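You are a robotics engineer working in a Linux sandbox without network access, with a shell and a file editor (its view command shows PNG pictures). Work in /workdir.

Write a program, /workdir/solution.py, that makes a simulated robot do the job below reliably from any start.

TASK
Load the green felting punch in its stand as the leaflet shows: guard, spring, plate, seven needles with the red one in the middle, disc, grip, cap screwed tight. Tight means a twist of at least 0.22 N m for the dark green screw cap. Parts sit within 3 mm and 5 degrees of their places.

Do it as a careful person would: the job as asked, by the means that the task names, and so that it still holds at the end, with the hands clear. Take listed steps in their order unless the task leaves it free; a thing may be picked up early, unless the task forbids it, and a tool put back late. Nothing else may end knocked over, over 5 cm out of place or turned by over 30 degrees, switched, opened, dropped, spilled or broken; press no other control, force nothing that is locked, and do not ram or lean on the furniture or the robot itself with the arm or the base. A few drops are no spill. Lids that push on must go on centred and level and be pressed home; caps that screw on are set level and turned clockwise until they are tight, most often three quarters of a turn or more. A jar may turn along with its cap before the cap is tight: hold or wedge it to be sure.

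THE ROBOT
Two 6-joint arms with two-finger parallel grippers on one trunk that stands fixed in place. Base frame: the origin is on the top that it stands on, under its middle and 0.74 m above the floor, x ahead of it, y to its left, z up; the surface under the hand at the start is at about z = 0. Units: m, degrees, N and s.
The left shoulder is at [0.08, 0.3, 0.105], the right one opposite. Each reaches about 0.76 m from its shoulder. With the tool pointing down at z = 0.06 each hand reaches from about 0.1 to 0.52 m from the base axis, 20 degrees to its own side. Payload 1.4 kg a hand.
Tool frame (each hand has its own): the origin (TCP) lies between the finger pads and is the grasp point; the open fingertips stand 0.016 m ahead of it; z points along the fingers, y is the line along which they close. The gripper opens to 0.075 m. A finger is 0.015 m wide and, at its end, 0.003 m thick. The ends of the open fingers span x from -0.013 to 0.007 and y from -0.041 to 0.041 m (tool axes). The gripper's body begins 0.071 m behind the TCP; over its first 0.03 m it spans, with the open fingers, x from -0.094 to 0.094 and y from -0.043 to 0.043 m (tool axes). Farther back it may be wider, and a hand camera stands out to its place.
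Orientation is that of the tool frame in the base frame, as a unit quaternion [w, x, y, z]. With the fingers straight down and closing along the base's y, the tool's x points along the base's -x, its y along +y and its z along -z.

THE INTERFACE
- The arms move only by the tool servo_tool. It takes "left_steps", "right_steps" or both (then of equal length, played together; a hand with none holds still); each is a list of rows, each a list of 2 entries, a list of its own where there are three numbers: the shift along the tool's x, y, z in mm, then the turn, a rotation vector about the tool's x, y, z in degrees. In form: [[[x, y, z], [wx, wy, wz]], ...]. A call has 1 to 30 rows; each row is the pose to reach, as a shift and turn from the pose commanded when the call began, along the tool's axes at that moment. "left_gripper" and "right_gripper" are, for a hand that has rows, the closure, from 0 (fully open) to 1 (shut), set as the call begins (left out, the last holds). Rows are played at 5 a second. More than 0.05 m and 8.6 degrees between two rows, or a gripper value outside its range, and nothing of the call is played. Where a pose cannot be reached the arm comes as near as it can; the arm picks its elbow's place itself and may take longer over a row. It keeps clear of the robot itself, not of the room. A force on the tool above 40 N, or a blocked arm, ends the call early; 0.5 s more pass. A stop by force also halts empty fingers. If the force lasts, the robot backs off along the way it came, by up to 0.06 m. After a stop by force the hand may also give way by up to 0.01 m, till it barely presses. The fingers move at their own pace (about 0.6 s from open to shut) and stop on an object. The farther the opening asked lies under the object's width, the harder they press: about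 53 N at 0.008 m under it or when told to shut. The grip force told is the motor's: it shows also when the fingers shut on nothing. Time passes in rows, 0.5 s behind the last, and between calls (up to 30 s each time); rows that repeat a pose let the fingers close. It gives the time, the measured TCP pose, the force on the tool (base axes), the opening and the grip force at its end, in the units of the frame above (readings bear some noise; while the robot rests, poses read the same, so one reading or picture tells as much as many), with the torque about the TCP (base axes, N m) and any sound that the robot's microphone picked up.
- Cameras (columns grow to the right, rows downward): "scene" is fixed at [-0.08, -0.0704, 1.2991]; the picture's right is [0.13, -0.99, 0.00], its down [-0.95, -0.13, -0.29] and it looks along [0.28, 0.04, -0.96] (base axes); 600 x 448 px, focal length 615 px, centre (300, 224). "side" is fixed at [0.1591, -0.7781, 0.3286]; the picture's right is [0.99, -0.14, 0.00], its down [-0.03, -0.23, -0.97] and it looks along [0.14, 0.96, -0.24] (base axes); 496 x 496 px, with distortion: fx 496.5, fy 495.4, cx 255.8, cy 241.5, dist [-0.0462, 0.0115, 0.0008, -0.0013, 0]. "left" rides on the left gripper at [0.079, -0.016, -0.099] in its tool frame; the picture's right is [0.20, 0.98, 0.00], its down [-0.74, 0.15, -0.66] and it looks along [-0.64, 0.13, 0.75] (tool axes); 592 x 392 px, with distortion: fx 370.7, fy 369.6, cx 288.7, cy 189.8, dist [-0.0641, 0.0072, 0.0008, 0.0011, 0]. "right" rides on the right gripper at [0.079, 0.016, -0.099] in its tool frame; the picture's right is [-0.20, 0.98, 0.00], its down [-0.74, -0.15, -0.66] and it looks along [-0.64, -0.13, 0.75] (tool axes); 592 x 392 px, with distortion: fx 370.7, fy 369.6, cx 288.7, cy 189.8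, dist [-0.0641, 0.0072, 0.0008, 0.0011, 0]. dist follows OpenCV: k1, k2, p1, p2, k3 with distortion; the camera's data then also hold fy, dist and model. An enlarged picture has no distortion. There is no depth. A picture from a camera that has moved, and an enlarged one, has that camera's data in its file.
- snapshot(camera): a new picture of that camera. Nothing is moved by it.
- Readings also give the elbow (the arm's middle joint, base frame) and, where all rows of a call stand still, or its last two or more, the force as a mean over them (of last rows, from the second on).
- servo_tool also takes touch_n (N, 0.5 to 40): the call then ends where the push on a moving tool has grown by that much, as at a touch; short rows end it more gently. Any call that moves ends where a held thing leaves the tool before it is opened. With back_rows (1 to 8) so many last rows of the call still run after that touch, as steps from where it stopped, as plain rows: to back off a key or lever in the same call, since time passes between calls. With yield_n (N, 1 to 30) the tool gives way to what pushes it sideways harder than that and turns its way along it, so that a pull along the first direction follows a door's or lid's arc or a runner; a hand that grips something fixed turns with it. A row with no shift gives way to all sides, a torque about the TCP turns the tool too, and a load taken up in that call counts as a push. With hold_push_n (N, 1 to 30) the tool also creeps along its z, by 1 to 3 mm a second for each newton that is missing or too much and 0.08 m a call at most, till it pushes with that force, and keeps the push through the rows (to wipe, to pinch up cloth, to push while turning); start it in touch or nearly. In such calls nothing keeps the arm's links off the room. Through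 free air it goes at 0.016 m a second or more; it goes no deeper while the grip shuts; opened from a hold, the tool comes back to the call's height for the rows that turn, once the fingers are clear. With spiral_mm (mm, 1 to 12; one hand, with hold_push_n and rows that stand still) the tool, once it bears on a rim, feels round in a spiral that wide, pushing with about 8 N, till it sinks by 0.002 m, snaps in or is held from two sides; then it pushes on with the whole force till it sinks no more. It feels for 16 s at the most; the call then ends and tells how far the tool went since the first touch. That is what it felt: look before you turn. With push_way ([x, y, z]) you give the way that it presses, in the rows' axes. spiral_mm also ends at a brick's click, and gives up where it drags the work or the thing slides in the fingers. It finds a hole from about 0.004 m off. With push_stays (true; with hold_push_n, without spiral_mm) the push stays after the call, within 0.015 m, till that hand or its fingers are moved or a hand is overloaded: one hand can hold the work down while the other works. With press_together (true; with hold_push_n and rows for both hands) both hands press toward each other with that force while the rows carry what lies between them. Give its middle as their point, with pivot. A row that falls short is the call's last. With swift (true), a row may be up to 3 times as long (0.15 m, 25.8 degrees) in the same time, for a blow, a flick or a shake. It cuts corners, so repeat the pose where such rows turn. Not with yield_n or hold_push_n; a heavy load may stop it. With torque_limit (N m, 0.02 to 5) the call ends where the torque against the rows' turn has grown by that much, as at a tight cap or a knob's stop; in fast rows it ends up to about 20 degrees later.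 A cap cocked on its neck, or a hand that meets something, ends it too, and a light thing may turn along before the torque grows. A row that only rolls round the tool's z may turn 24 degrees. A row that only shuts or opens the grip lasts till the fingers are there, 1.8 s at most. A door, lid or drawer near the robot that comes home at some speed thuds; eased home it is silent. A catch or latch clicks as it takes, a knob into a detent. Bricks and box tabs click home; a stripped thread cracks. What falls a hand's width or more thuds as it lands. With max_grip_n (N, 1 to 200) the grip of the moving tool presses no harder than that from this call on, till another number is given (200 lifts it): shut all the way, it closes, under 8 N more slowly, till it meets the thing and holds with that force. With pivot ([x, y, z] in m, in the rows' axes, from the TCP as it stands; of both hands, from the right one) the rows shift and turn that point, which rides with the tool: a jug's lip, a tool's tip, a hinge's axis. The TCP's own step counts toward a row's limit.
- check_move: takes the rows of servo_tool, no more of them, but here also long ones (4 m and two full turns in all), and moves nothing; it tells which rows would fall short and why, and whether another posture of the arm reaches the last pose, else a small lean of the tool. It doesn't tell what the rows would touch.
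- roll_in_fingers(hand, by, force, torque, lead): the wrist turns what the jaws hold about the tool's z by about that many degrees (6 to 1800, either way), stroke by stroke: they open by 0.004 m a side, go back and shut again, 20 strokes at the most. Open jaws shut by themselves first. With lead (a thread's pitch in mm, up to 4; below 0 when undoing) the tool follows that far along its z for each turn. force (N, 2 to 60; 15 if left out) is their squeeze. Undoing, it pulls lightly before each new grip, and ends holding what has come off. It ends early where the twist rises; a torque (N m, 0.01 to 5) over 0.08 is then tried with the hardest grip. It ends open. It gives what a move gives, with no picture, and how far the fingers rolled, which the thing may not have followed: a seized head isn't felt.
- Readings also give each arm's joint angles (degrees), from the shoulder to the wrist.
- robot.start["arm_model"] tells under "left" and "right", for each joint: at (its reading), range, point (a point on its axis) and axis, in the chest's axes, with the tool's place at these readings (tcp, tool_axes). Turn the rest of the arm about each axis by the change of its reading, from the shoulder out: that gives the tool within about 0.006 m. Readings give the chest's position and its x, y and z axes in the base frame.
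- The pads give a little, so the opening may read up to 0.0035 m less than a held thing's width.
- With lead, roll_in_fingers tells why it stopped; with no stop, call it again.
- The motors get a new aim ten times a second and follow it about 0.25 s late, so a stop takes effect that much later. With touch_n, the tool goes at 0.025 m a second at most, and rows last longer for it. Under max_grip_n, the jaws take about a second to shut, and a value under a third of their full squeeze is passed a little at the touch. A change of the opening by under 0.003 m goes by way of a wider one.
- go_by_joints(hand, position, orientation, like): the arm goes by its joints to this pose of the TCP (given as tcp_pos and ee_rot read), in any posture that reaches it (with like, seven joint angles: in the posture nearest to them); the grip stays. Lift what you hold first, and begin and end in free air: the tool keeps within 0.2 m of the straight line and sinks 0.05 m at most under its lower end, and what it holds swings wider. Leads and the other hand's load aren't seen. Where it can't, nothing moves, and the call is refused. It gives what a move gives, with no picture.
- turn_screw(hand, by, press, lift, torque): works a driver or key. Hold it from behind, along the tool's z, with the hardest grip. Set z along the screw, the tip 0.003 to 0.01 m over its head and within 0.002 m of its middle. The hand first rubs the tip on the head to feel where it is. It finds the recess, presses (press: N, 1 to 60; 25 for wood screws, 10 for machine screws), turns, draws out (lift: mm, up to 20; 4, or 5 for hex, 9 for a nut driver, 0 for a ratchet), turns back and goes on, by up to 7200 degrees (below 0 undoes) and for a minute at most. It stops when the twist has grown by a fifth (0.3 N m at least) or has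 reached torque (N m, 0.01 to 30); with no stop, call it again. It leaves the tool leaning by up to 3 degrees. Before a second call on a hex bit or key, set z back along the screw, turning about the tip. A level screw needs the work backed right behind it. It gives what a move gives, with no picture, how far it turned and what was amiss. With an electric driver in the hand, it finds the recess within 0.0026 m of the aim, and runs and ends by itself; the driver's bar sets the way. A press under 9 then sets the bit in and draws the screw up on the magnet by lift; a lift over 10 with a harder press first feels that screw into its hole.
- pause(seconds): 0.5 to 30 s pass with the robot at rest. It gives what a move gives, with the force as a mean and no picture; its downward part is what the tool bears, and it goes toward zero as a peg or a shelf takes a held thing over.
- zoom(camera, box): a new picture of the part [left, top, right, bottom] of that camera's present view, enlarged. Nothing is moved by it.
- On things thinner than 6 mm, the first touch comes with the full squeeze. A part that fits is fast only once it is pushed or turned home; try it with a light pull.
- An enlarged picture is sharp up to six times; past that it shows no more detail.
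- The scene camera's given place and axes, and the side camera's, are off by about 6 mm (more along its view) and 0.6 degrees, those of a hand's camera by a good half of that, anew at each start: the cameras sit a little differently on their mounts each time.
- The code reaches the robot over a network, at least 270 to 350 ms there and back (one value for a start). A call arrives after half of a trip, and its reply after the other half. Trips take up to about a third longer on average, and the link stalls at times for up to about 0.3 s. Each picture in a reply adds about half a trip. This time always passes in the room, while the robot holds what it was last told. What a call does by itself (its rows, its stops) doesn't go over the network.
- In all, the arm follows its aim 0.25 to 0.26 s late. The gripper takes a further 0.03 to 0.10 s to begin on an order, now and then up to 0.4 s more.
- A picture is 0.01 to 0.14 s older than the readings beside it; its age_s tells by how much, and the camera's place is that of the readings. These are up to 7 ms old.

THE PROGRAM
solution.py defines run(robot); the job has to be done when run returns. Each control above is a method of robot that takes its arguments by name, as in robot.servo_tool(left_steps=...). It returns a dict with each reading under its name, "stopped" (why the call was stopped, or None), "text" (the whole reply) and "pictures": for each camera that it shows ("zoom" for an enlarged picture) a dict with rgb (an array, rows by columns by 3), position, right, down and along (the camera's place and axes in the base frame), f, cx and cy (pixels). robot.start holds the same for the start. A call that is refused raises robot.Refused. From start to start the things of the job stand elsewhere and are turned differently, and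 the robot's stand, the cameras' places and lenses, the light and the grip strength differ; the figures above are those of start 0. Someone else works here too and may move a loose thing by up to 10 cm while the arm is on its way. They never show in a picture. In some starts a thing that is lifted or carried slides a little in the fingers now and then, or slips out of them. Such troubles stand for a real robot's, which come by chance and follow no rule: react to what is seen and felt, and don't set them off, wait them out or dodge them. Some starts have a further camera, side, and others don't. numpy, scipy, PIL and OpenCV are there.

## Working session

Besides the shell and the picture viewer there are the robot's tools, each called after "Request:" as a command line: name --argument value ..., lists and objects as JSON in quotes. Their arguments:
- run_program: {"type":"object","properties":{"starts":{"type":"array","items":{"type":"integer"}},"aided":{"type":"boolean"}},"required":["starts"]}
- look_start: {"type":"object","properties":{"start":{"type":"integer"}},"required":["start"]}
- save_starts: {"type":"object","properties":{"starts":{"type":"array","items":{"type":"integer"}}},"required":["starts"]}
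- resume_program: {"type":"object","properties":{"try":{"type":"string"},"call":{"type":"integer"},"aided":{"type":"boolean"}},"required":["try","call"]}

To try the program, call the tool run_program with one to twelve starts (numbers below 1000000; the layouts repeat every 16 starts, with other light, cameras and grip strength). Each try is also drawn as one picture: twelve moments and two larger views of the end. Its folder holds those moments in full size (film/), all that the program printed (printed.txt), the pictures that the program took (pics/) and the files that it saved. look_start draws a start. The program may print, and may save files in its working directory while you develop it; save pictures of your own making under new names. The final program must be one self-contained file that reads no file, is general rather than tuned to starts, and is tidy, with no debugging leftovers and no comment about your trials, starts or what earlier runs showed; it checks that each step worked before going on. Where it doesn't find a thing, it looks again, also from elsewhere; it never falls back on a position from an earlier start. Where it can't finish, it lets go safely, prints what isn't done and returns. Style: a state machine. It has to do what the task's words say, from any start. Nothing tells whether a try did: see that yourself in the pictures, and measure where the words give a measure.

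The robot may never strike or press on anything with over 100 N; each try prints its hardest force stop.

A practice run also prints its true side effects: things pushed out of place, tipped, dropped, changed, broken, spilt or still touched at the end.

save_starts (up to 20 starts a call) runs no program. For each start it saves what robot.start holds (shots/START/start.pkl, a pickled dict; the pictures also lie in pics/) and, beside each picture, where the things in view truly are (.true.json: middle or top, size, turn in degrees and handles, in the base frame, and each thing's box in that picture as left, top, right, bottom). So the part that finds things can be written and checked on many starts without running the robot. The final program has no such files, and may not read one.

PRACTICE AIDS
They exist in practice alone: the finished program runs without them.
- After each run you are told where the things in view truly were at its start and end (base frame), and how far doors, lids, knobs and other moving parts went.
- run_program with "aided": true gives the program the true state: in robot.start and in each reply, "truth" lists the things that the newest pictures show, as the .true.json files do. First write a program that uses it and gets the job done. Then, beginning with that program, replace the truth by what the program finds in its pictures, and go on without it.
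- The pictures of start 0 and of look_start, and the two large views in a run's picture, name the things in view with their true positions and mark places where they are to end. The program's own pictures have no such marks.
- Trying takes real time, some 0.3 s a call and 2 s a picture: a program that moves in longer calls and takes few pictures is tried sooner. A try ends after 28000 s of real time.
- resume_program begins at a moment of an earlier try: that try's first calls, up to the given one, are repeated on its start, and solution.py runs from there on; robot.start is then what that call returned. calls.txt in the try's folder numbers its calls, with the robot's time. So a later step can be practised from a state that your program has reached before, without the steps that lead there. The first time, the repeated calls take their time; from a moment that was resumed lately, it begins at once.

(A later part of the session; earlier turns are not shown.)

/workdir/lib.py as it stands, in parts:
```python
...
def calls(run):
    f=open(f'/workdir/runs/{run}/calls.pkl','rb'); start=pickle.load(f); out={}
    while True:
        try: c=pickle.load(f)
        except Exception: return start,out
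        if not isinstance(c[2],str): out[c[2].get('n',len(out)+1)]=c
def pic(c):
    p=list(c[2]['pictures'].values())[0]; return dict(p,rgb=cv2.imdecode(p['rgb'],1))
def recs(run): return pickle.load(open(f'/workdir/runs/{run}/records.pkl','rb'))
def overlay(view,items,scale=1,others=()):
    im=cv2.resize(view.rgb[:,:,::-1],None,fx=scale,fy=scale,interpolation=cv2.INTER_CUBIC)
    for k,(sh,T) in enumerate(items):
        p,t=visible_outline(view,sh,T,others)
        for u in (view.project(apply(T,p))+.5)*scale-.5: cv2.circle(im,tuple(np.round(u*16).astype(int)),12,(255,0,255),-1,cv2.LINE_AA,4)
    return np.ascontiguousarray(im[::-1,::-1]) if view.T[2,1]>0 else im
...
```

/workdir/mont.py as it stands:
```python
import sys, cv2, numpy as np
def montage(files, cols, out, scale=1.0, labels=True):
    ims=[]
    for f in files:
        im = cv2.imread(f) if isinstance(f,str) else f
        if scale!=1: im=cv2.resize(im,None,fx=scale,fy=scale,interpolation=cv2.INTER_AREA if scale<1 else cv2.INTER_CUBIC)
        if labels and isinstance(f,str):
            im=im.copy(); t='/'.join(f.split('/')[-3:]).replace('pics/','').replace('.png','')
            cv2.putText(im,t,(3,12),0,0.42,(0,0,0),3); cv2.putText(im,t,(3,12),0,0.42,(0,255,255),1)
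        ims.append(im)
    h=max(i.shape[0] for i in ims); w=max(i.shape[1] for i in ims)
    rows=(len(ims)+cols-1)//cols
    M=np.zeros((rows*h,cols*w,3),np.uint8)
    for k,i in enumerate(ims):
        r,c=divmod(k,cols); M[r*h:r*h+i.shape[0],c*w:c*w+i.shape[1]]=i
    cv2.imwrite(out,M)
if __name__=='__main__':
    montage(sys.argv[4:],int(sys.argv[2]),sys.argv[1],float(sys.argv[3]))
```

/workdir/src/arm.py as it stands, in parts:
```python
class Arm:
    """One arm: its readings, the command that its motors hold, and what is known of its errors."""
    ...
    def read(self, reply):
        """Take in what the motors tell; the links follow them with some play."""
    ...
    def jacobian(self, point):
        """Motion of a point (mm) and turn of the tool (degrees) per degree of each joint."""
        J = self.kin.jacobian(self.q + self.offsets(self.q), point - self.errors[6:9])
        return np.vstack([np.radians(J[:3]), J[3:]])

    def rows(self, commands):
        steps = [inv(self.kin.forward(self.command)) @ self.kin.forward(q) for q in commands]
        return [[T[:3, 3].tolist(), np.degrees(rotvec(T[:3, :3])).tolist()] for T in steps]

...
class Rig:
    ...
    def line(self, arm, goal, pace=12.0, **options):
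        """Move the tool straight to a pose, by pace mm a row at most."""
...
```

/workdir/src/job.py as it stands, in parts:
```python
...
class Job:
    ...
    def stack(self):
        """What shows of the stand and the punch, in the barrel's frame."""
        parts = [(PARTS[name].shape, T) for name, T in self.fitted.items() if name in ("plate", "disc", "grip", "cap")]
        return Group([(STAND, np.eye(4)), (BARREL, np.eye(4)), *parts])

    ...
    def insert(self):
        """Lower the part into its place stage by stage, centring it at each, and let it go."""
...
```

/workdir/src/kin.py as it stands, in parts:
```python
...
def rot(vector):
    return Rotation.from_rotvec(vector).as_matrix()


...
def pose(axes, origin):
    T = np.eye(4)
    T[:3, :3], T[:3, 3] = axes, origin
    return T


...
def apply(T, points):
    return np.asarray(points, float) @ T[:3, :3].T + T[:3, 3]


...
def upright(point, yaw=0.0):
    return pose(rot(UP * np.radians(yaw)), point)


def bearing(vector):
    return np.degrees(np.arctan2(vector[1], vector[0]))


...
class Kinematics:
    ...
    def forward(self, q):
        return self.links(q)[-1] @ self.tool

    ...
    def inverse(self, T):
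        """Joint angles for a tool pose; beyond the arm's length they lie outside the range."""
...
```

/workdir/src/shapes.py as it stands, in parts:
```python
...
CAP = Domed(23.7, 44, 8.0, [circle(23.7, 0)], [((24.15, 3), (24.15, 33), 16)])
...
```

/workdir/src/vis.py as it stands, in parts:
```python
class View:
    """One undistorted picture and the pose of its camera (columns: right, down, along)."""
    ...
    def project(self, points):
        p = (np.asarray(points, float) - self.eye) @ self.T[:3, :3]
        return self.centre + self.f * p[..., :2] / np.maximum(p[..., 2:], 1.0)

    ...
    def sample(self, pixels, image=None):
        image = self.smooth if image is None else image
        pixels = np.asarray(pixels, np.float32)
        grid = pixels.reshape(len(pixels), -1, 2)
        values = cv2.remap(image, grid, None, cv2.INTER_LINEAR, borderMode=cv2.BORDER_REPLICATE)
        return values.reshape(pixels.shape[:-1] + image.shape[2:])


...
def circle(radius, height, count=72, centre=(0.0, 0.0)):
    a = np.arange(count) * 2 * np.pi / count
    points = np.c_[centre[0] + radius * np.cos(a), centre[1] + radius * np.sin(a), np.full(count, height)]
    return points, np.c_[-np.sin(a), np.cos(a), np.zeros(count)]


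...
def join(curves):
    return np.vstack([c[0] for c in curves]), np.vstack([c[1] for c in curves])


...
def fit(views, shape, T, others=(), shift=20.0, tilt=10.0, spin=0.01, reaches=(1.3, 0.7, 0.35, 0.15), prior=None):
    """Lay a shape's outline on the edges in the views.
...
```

View /workdir/v/a.png

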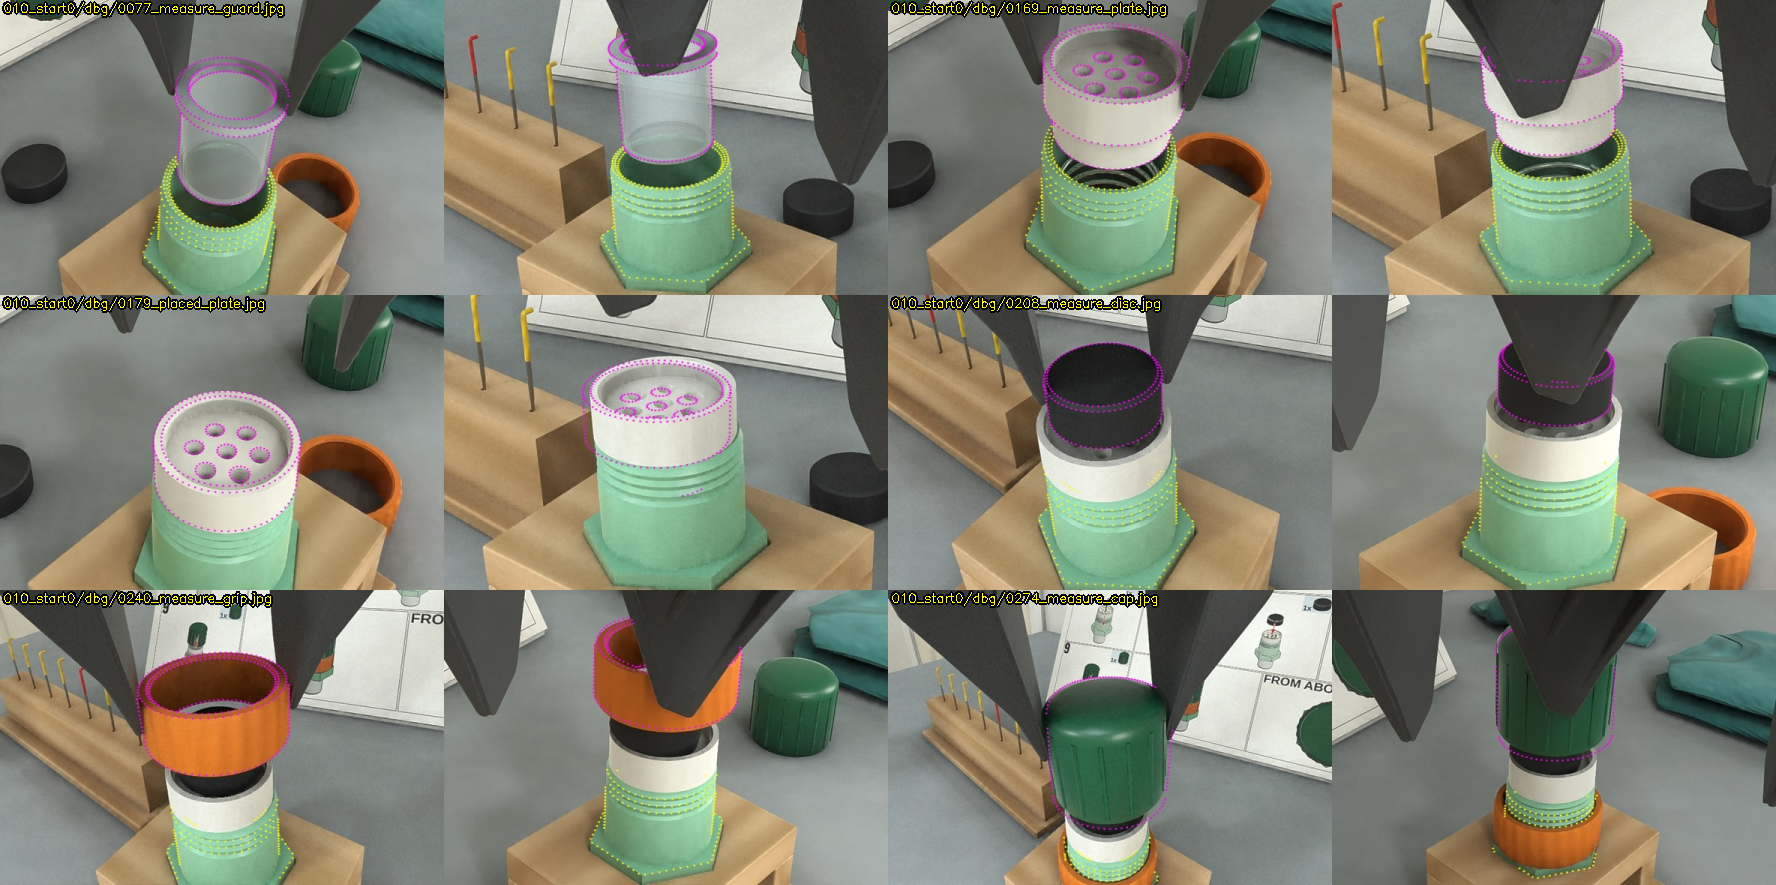

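```bash
cd /workdir && cat > tm.py <<'E'
import sys,os,re
run=sys.argv[1]; L=[l.split() for l in open(f'runs/{run}/notes.txt') if ' STATE ' in l]; prev=None; out=[]
for l in L:
    n=int(l[0][1:-1]); t=float(l[-1]); m=os.path.getmtime(f'runs/{run}/state/{n}.pkl')
    if prev and n>prev[0]: out.append(f"{prev[3]}:{n-prev[0]}c/{t-prev[1]:.0f}s/{m-prev[2]:.0f}")
    prev=(n,t,m,' '.join(l[2:-2]) if l[2] in('pick','draw') else l[2][:3])
print(' '.join(out))
E
python3 tm.py 012_start0; nproc; uptime; ps aux --sort=-%cpu | head -4 | cut -c1-150
cat >> lib.py <<'E'
def plot(series,size=(330,300),title='',lim=None,lines=False):
    im=np.full((size[1],size[0],3),255,np.uint8); al=np.vstack([s for s in series if len(s)] or [np.zeros((1,2))])
    lo,hi=(al.min(0),al.max(0)) if lim is None else np.array(lim,float); sp=np.maximum(hi-lo,1e-3); lo=lo-.08*sp; sp=sp*1.14
    f=lambda p:(int((p[0]-lo[0])/sp[0]*size[0]),int(size[1]-(p[1]-lo[1])/sp[1]*size[1]))
    for ax in (0,1):
        st=min([m*10.**e for m in (1,2,5) for e in range(-3,4)],key=lambda s:abs(np.log(sp[ax]/s/7)))
        for v in np.arange(np.ceil(lo[ax]/st),(lo[ax]+sp[ax])/st)*st:
            a,b=lo.copy(),lo+sp; a[ax]=b[ax]=v; cv2.line(im,f(a),f(b),(150,)*3 if abs(v)<1e-9 else (225,)*3); cv2.putText(im,f'{v:g}',(f(a)[0]+1,f(a)[1]-2),0,.33,(0,0,0))
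    C=[(200,60,0),(0,0,220),(0,150,0),(200,0,200),(0,160,220),(0,0,0)]
    for k,s in enumerate(series):
        for p in s: cv2.circle(im,f(p),2,C[k%6],-1)
        if lines and len(s): cv2.polylines(im,[np.array([f(p) for p in s])],False,C[k%6])
    cv2.putText(im,title,(40,14),0,.45,(0,0,0)); cv2.rectangle(im,(0,0),(size[0]-1,size[1]-1),(0,0,0)); return im
E
cat > a13.py <<'E'
from lib import *
P=[[r for r in recs(run) if r['kind']=='pulse' and r['side']==side] for run in sys.argv[1:] for side in ('left','right')]
A=[[np.array([(r['amp'][j],r['d'][j],np.sign(r['amp'][j])*r['travel'][j]) for r in p if r['kicked'][j] or r['amp'][j]==0]).reshape(-1,3) for p in P] for j in range(6)]
montage([plot([a[:,:2] for a in A[j]],title=f'j{j} amp->d') for j in range(6)]+[plot([a[:,[2,1]] for a in A[j]],title=f'j{j} wanted->d') for j in range(6)],6,'v/a.png')
E
python3 a13.py 012_start0
```

```text
pre:6c/8s/9 sur:10c/4s/11 cal:34c/59s/63 pick guard:13c/21s/24 car:6c/11s/16 ins:27c/33s/67 che:2c/0s/3 pick spring:12c/21s/21 car:6c/9s/13 ins:18c/23s/42 che:2c/0s/3 pick plate:10c/19s/21 car:4c/7s/13 ins:21c/27s/61 che:2c/0s/3 rea:6c/12s/13 draw red needle:9c/18s/24 car:6c/10s/16 ins:47c/58s/172 che:2c/0s/3 draw needle 1:10c/18s/23 car:6c/7s/11 ins:52c/64s/223 che:2c/0s/3 draw needle 2:9c/18s/24 car:4c/5s/9 ins:33c/40s/195 che:2c/0s/3 draw needle 3:16c/27s/34 car:6c/8s/12 ins:89c/108s/511 che:2c/0s/3 draw needle 4:17c/29s/30 car:6c/8s/12 ins:44c/53s/268 che:2c/0s/3 draw needle 5:9c/18s/22 car:6c/8s/11 ins:128c/155s/953 che:2c/0s/3 draw needle 6:17c/29s/33 car:6c/8s/14 ins:128c/156s/1072 che:2c/0s/3 pick disc:16c/29s/35 car:7c/12s/20 ins:18c/23s/45 che:2c/0s/3 pick grip:10c/18s/25 car:6c/8s/14 ins:20c/29s/79 che:2c/0s/4 pick cap:10c/19s/27 car:6c/9s/17 ins:58c/70s/164 che:2c/0s/4
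2
 00:46:54 up  2:41,  0 users,  load average: 0.25, 0.10, 0.03
USER       PID %CPU %MEM    VSZ   RSS TTY      STAT START   TIME COMMAND
root         1  0.2  0.3  64956 13104 ?        S<Ll Dec22   0:27 /process_api --firecracker-init --addr 0.0.0.0:2024 --max-ws-buffer-size 32768 --bloc
root      2996  0.2  0.0      0     0 ?        I    00:39   0:01 [kdamond.0]
```

View /workdir/v/a.png

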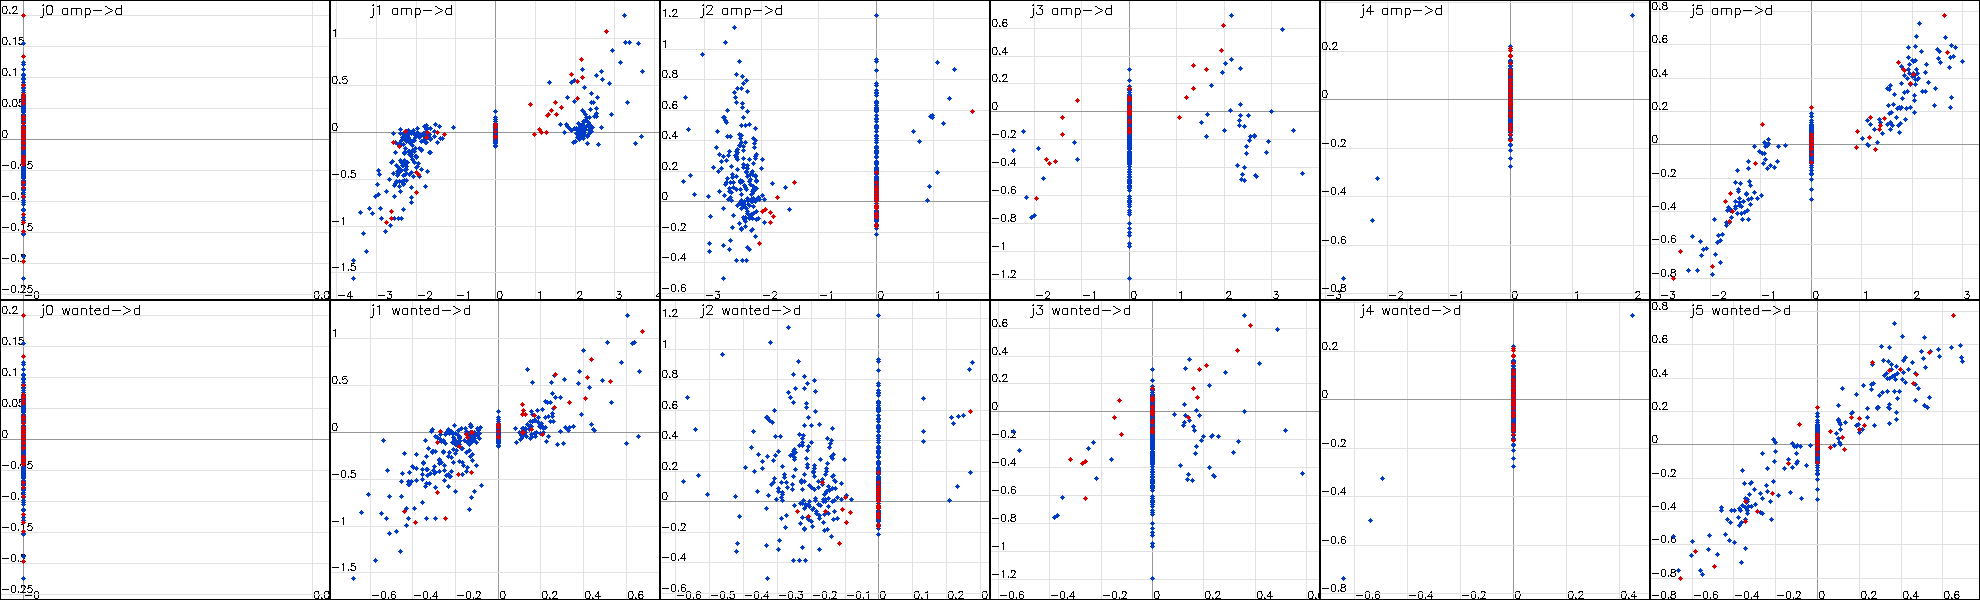

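```bash
cd /workdir && cat > a14.py <<'E'
from lib import *
ims=[]
for run in sys.argv[1:]:
  start,C=calls(run)
  for side in ('left','right'):
    A=Arm(side,start); cmd=A.kin.forward(A.command); rows=[]
    for n,(name,k,r) in C.items():
        if name=='servo_tool' and side+'_steps' in k:
            a,b=k[side+'_steps'][-1]; cmd=cmd@pose(rot(np.radians(b)),a); A.read(r)
            J=A.kin.jacobian(A.q); tau=-(J[:3].T@A.force/1000+J[3:].T@A.moment)
            rows.append(np.r_[n,A.kin.inverse(cmd)-A.q,tau,A.q])
    R=np.array(rows); kp=[np.polyfit(R[:25,1+j],R[:25,7+j],1) for j in range(6)]; print(side,np.array(kp).T)
    ims+=[plot([R[:len(R)//3,[1+j,7+j]],R[len(R)//3:2*len(R)//3,[1+j,7+j]],R[2*len(R)//3:,[1+j,7+j]]],title=f'{side} j{j} lead->tau',size=(330,240)) for j in range(6)]
    ims+=[plot([np.c_[R[:,0],R[:,7+j]/kp[j][0]-R[:,1+j]]],title=f'{side} j{j} offset vs call',size=(330,240)) for j in range(6)]
montage(ims,6,'v/a.png')
E
python3 a14.py 012_start0
```

```text
left [[ 0.48 -0.35  2.29 -1.22  0.08  0.09]
 [ 0.   -0.04  0.45  0.13  0.02 -0.  ]]
right [[ 0.55 -0.26  1.43 -0.16 -0.2   0.17]
 [ 0.06  0.06  0.11 -0.04 -0.02  0.01]]
```

View /workdir/v/a.png

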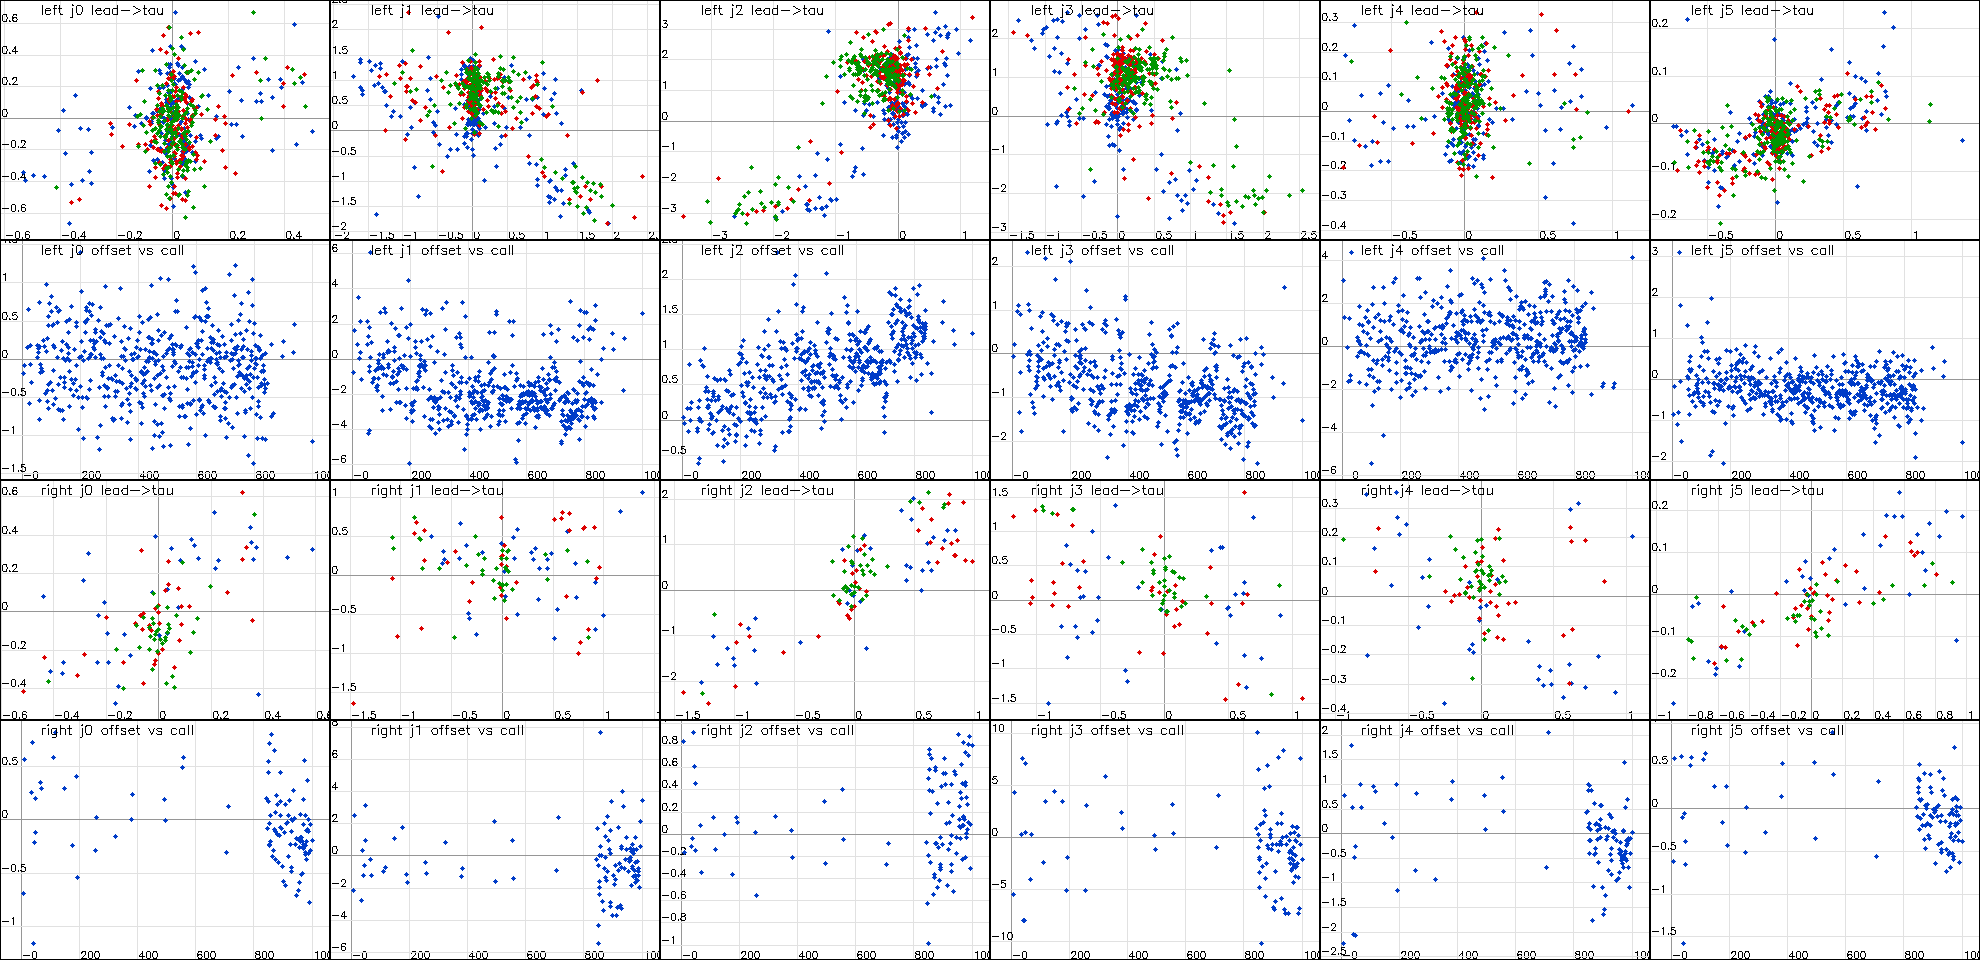

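```bash
cd /workdir && cat > a15.py <<'E'
from lib import *
run=sys.argv[1]; R=recs(run)
for r in R:
    if r['kind']=='follow' and r['side']=='left' and r['wait']==2 and (r['n']<35 or r['n']>170): print(r['n'],r['q'].round(0),r['way'].astype(int),r['command']-r['q'])
E
python3 a15.py 012_start0; grep -h go_by runs/*/calls.txt | head -3; grep -B1 go_by runs/00[2-5]*/calls.txt | head -12
```

```text
3 [-34. -15.  90.  75.  91.   0.] [-1 -1  1 -1  1 -1] [-0.53 -0.84  0.76 -0.87  0.27 -0.5 ]
8 [-35. -15.  90.  75.  90.   0.] [-1  1 -1  1 -1  1] [-0.38  0.34 -0.73  0.6  -0.57  0.82]
18 [63. 20. 71. 81. 88. -9.] [ 1  1 -1  1 -1 -1] [ 0.05  1.32 -1.25  0.63 -0.27 -0.4 ]
21 [61. 37. 52. 82. 86. -8.] [-1  1 -1  1 -1  1] [-0.35  1.25 -1.17  0.89 -0.64  0.67]
24 [ 57.  26.  78.  75.  87. -53.] [-1 -1  1 -1  1 -1] [-0.29 -1.13  0.14 -0.16  0.71 -0.65]
27 [62.  9. 98. 64. 86. -8.] [ 1 -1  1 -1 -1  1] [ 0.34 -1.17  0.62 -0.69 -0.52  0.81]
30 [63. 26. 70. 68. 94. 22.] [ 1  1 -1  1  1  1] [ 0.3   1.21 -1.23  0.88  0.55  0.8 ]
33 [-34. -16.  90.  75.  90.   0.] [-1 -1  1  1 -1 -1] [-0.52 -0.6   0.52  0.81 -0.75 -0.42]
178 [41. -3. 98. 70. 96. 30.] [-1 -1  1  1  1  1] [-0.46 -0.89  0.74  0.62  0.45  0.6 ]
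182 [ 39.   2. 102.  55.  87.  -0.] [-1  1  1 -1 -1 -1] [-0.5   0.86  0.65 -0.67 -0.81 -0.4 ]
192 [62. 30. 46. 82. 88.  1.] [ 1  1 -1  1  1  1] [ 0.    1.33 -1.58  1.08  0.46  0.37]
246 [47. 11. 92. 56. 90.  8.] [-1 -1  1 -1  1  1] [-0.3  -1.57  1.16 -1.19  0.42  0.64]
257 [62. 33. 41. 84. 88.  2.] [ 1  1 -1  1 -1 -1] [-0.04  1.3  -1.16  0.71 -0.63 -0.69]
316 [43.  6. 98. 55. 89.  4.] [-1 -1  1 -1  1  1] [-0.15 -1.04  0.62 -0.78  0.52  0.55]
326 [61. 33. 42. 84. 87.  0.] [ 1  1 -1  1 -1 -1] [ 0.21  1.95 -2.62  1.6  -0.48 -0.26]
364 [ 34.  -1. 105.  55.  89.   6.] [-1 -1  1 -1  1  1] [-0.08 -1.17  0.72 -0.67  0.62  0.74]
381 [60. 29. 47. 82. 86. -1.] [ 1  1 -1  1 -1 -1] [ 0.16  1.92 -2.42  1.55 -0.36 -0.14]
477 [ 29.  -4. 109.  55.  88.   1.] [-1 -1  1 -1  1  1] [-0.18 -0.86  0.22 -0.45  0.39  0.65]
495 [61. 26. 52. 80. 87.  0.] [ 1  1 -1  1 -1 -1] [ 0.04  2.32 -3.45  2.01 -0.59 -0.56]
546 [ 24.  -7. 110.  56.  90.   5.] [-1 -1  1 -1  1  1] [-0.22 -0.83  0.49 -0.59  0.33  0.71]
556 [62. 27. 51. 81. 88.  2.] [ 1  1 -1  1 -1 -1] [-0.07  1.69 -2.15  1.46 -0.62 -0.7 ]
691 [ 18.  -9. 113.  55.  87.  -1.] [-1 -1  1 -1 -1 -1] [-0.01 -0.62 -0.01 -0.33 -0.43 -0.04]
709 [63. 30. 47. 82. 88.  2.] [ 1  1 -1  1  1  1] [-0.    1.76 -2.46  1.63  0.3   0.43]
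860 [68. -6. 97. 64. 90.  7.] [ 1  1  1 -1  1  1] [ 0.31  1.14 -0.41 -0.2   0.74  0.76]
864 [68. -6. 97. 65. 90.  7.] [-1  1 -1  1 -1  1] [-0.03  0.98 -1.92  1.   -0.32  0.83]
896 [68. -6. 93. 67. 90.  7.] [ 1  1 -1  1  1 -1] [ 0.44  1.44 -2.4   1.59  0.79 -0.35]
900 [68. -6. 93. 67. 90.  7.] [ 1  1 -1  1  0 -1] [ 0.43  1.47 -2.35  1.63  0.19 -0.32]
934 [ 69. -10.  94.  63.  91.   7.] [ 1 -1  1 -1  1  0] [ 0.46 -0.35 -0.33 -0.44  0.74 -0.06]
938 [ 69. -10.  94.  63.  92.   7.] [ 1  1 -1 -1  0  0] [ 0.33  1.18 -1.96 -0.38 -0.07 -0.05]
1000 [-35. -15.  90.  74.  90.  -0.] [-1 -1 -1  1 -1 -1] [ 0.06 -0.57 -1.6   1.61 -0.4  -0.01]
91 65.8 s go_by_joints
259 359.2 s go_by_joints
281 384.9 s go_by_joints
```

```bash
cd /workdir && grep -B1 -h go_by runs/*/calls.txt | head -9 | tr '\n' ' '; cat > a16.py <<'E'
from lib import *
runs=sys.argv[2:]; nmax=int(sys.argv[1]); D=[]
for run in runs:
    try: R=recs(run)
    except Exception: continue
    D+=[r for r in R if r['kind']=='follow' and r.get('n',0)<nmax and not r.get('stopped') and 'way' in r and len(r['path'])>1]
print(len(D)); ims=[]
for mode in (0,1):
  for j in range(6):
    S=[[],[],[]]
    for r in D:
        if r['way'][j]:
            L=abs(r['path'][-1][j]-r['before'][j])
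            if L>.15: S[0 if r['wait']==2 else 1 if L>1.5 else 2].append(((r['q'][1],min(L,8))[mode],(r['command']-r['q'])[j]))
    ims.append(plot([np.array(s).reshape(-1,2) for s in S],title=f'j{j} behind vs '+('q1','length')[mode],size=(330,330)))
montage(ims,6,'v/a.png')
E
python3 a16.py 200 010_start0 010_start7 012_start0 012_start3 009_start0 009_start3 009_start4 009_start5
```

```text
90 64.8 s servo_tool 91 65.8 s go_by_joints -- 258 358.2 s servo_tool 259 359.2 s go_by_joints -- 280 383.9 s servo_tool 281 384.9 s go_by_joints 192
```

View /workdir/v/a.png

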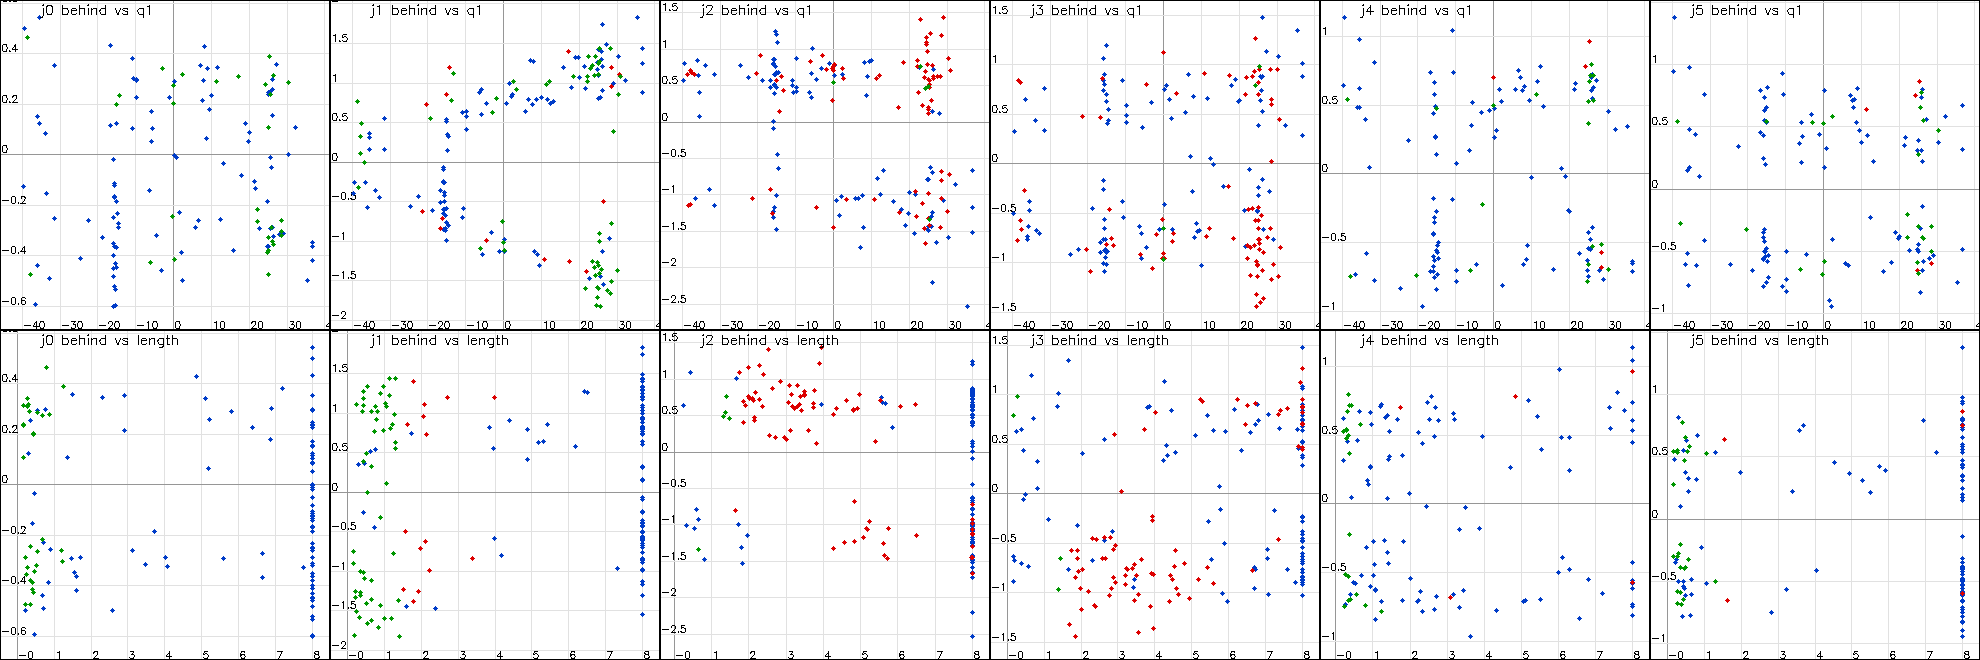

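```bash
cd /workdir && cat > a17.py <<'E'
from lib import *
for run in sys.argv[1:]:
  start,C=calls(run); F={r['n']:r for r in recs(run) if r['kind']=='follow'}
  for side in ('left','right'):
   for dp,dr in ((9,9),(1,1),(2,2),(1,2),(0,1)):
    A=Arm(side,start); cmd=A.kin.forward(A.command); rows=[]
    for n,(name,k,r) in C.items():
        if name=='servo_tool' and side+'_steps' in k:
            a,b=k[side+'_steps'][-1]; cmd=cmd@pose(rot(np.radians(np.round(b,dr))),np.round(a,dp)); A.read(r)
            if n in F: rows.append(np.where(abs(F[n]['path'][-1]-F[n]['before'])>2,(A.kin.inverse(cmd)-A.q)*F[n]['way'],np.nan))
    print(run,side,dp,dr,np.nanmean(rows,0),np.nanstd(rows,0))
E
python3 a17.py 012_start0; python3 - <<'E'
import sys; sys.path.insert(0,'/workdir')
from lib import *
s,C=calls('012_start0'); print(C[192][2]['text']); print(C[191][2]['text'])
E
```

```text
012_start0 left 9 9 [0.15 1.12 0.79 0.76 0.65 0.59] [0.24 0.47 0.87 0.5  0.22 0.3 ]
012_start0 left 1 1 [0.14 1.05 0.77 0.79 0.72 0.58] [0.36 0.49 0.73 0.4  0.49 0.43]
012_start0 left 2 2 [0.17 1.14 0.8  0.77 0.64 0.59] [0.23 0.42 0.81 0.46 0.2  0.29]
012_start0 left 1 2 [0.2  1.11 0.83 0.79 0.63 0.58] [0.23 0.34 0.54 0.31 0.2  0.23]
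012_start0 left 0 1 [-0.29  1.08  0.59  0.79  0.82  0.5 ] [1.28 2.14 3.21 1.39 0.69 1.1 ]
012_start0 right 9 9 [0.26 0.69 0.77 0.71 0.65 0.57] [0.14 0.34 0.33 0.24 0.2  0.31]
012_start0 right 1 1 [0.27 0.7  0.77 0.71 0.69 0.52] [0.16 0.35 0.32 0.27 0.24 0.35]
012_start0 right 2 2 [0.25 0.69 0.77 0.71 0.64 0.57] [0.14 0.34 0.33 0.24 0.21 0.31]
012_start0 right 1 2 [0.24 0.69 0.76 0.69 0.64 0.55] [0.14 0.34 0.34 0.23 0.21 0.31]
012_start0 right 0 1 [0.23 0.76 0.81 0.82 0.66 0.51] [0.31 0.4  0.35 0.57 0.26 0.35]
time: 279.8
left_tcp_pos: [0.2561, -0.0776, 0.2097]
left_ee_rot: [0.152, 0.496, 0.847, -0.114]
left_wrist_force: [-3.7, 5.2, -3.9]
left_mean force: [-4.08, 7.42, -5.94]
left_moment: [-0.05, 0.03, -0.06]
left_gripper_width: 0.0007
left_grasp_force: 45.4
left_joint angles: [61.6, 30.3, 0.0, 46.0, 81.9, 87.9, 1.3]
left_elbow: [0.133, 0.165, 0.3331]
right_tcp_pos: [0.1455, -0.1503, 0.2101]
right_ee_rot: [0.226, -0.409, 0.878, 0.107]
right_wrist_force: [2.6, 0.5, 3.3]
right_mean force: [3.08, 0.68, 2.79]
right_moment: [0.06, 0.01, 0.07]
right_gripper_width: 0.0751
right_grasp_force: 0.0
right_joint angles: [63.3, -33.9, 0.0, 109.8, 75.7, 96.2, 11.7]
right_elbow: [0.003, -0.4138, 0.324]
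left joints allow a turn about the tool's z of: [120.0, -120.0]
chest position: [0.0001, 0.0001, 0.1051]
chest axes: [[1.0, 0.0, 0.0], [0.0, 1.0, 0.0], [0.0, 0.0, 1.0]]
every row is in reach
```

```bash
cd /workdir && D=runs/012_start0/dbg; python3 mont.py v/a.png 2 0.8 $D/0927* $D/0941* $D/0998* $D/0841* $D/0691* $D/0693* $D/0712* 2>/dev/null || python3 mont.py v/a.png 2 0.8 $D/0927* $D/0941* $D/0998* $D/0841* $D/0693_rack* $D/0712*
```

```text
[ WARN:0@0.026] global loadsave.cpp:275 findDecoder imread_('runs/012_start0/dbg/0712*'): can't open/read file: check file path/integrity
Traceback (most recent call last):
  File "/workdir/mont.py", line 18, in <module>
    montage(sys.argv[4:],int(sys.argv[2]),sys.argv[1],float(sys.argv[3]))
    ~~~~~~~^^^^^^^^^^^^^^^^^^^^^^^^^^^^^^^^^^^^^^^^^^^^^^^^^^^^^^^^^^^^^^
  File "/workdir/mont.py", line 6, in montage
    if scale!=1: im=cv2.resize(im,None,fx=scale,fy=scale,interpolation=cv2.INTER_AREA if scale<1 else cv2.INTER_CUBIC)
                    ~~~~~~~~~~^^^^^^^^^^^^^^^^^^^^^^^^^^^^^^^^^^^^^^^^^^^^^^^^^^^^^^^^^^^^^^^^^^^^^^^^^^^^^^^^^^^^^^^^
cv2.error: OpenCV(4.12.0) /io/opencv/modules/imgproc/src/resize.cpp:4208: error: (-215:Assertion failed) !ssize.empty() in function 'resize'
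```

View /workdir/v/a.png

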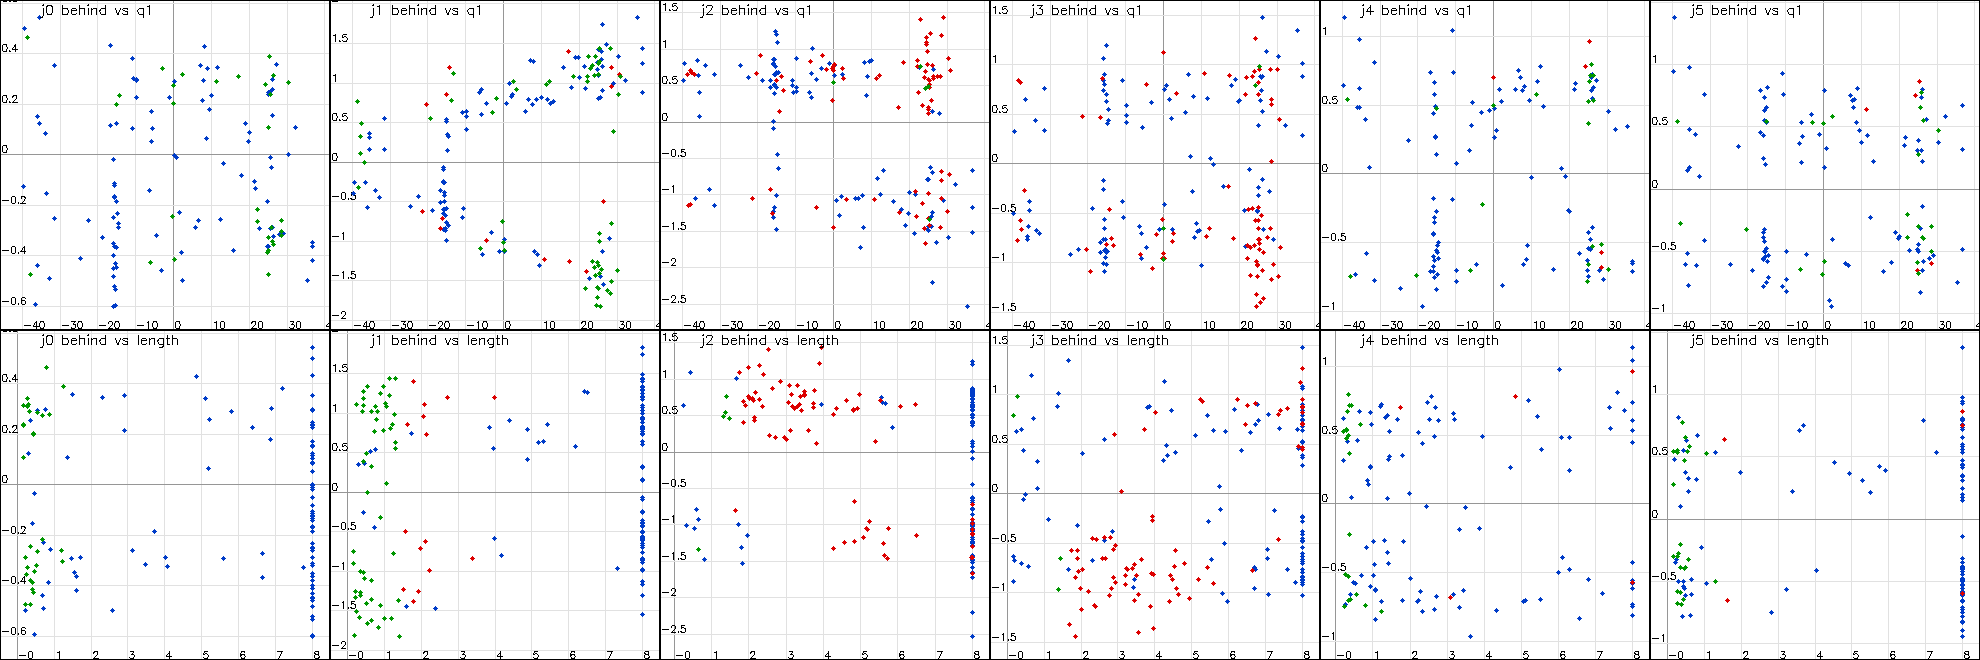

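```bash
cd /workdir && rm v/a.png; D=runs/012_start0/dbg; python3 mont.py v/a.png 2 0.8 $D/0927* $D/0941* $D/0998* $D/0841* $D/0693_rack* $(ls $D/*measure_needle_6* | head -1)
```

```text
(no output)
```

View /workdir/v/a.png

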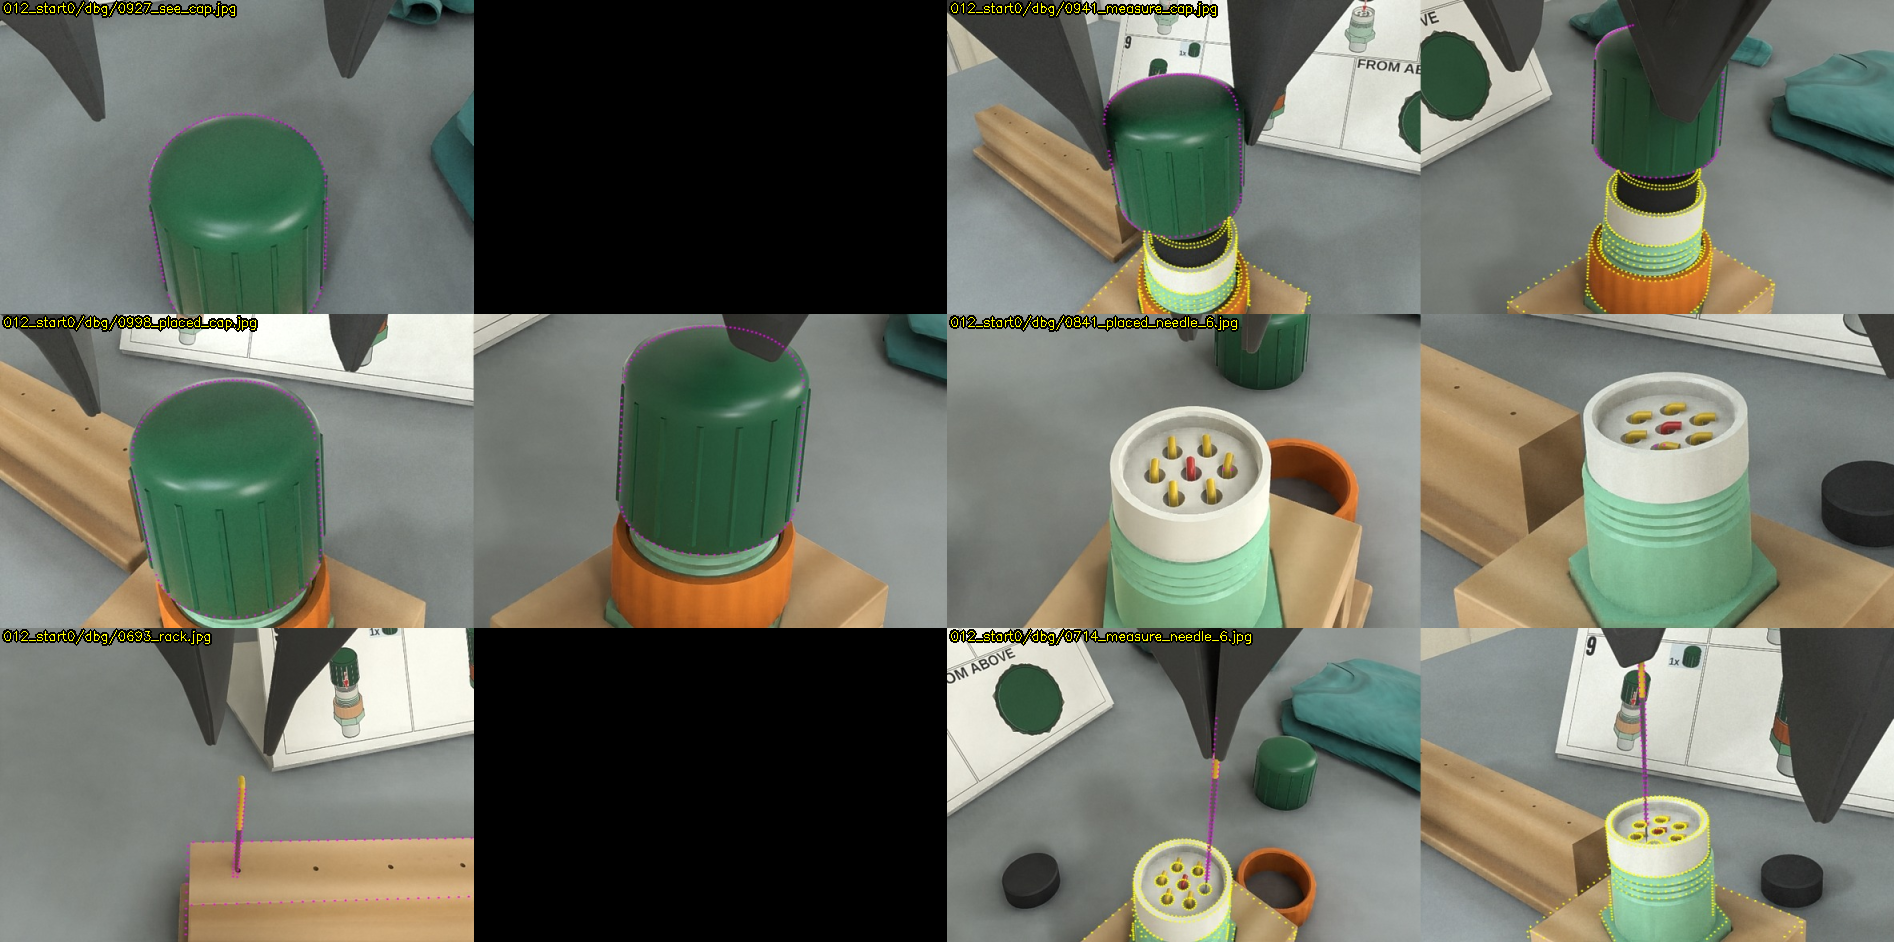

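```bash
cd /workdir && cat >> lib.py <<'E'
def shown(run,n,C=None,R=None,tag=''):
    C=C or calls(run)[1]; R=R or recs(run); r=[r for r in R if r['kind']=='show' and r['n']==n and tag in r['tag']][0]; vs=[]
    for k,T in enumerate(r['views']):
        v=View(pic(C[n-len(r['views'])+1+k])); v.T=T; vs.append(v)
    return vs,r['poses']
E
cat > a18.py <<'E'
from lib import *
vs,P=shown('012_start0',998); ims=[]
for v in vs:
    T=upright([265,-80,89]); T,s=fit([v],CAP,T,tilt=.001,shift=.05); print(T[:3,3],s)
    b=bearing(v.eye-T[:3,3]); a=np.radians(b+np.arange(-80,80,.2)); z=np.arange(44,-3,-.15)
    pts=np.stack([24.4*np.cos(a)[None]+0*z[:,None],24.4*np.sin(a)[None]+0*z[:,None],z[:,None]+0*a[None]],-1)
    im=v.sample(v.project(apply(T,pts)),v.rgb.astype(np.float32)); ims.append(np.clip(im[:,:,::-1]*1.8,0,255).astype(np.uint8))
    o=overlay(v,[(CAP,T)],2); ims.append(o[:620,200:1000])
montage([ims[0],ims[2],ims[1],ims[3]],2,'v/a.png')
E
python3 a18.py
```

```text
[265.02 -80.05  89.  ] [0.5505335330963135]
[265.   -79.98  88.97] [0.4027860164642334]
```

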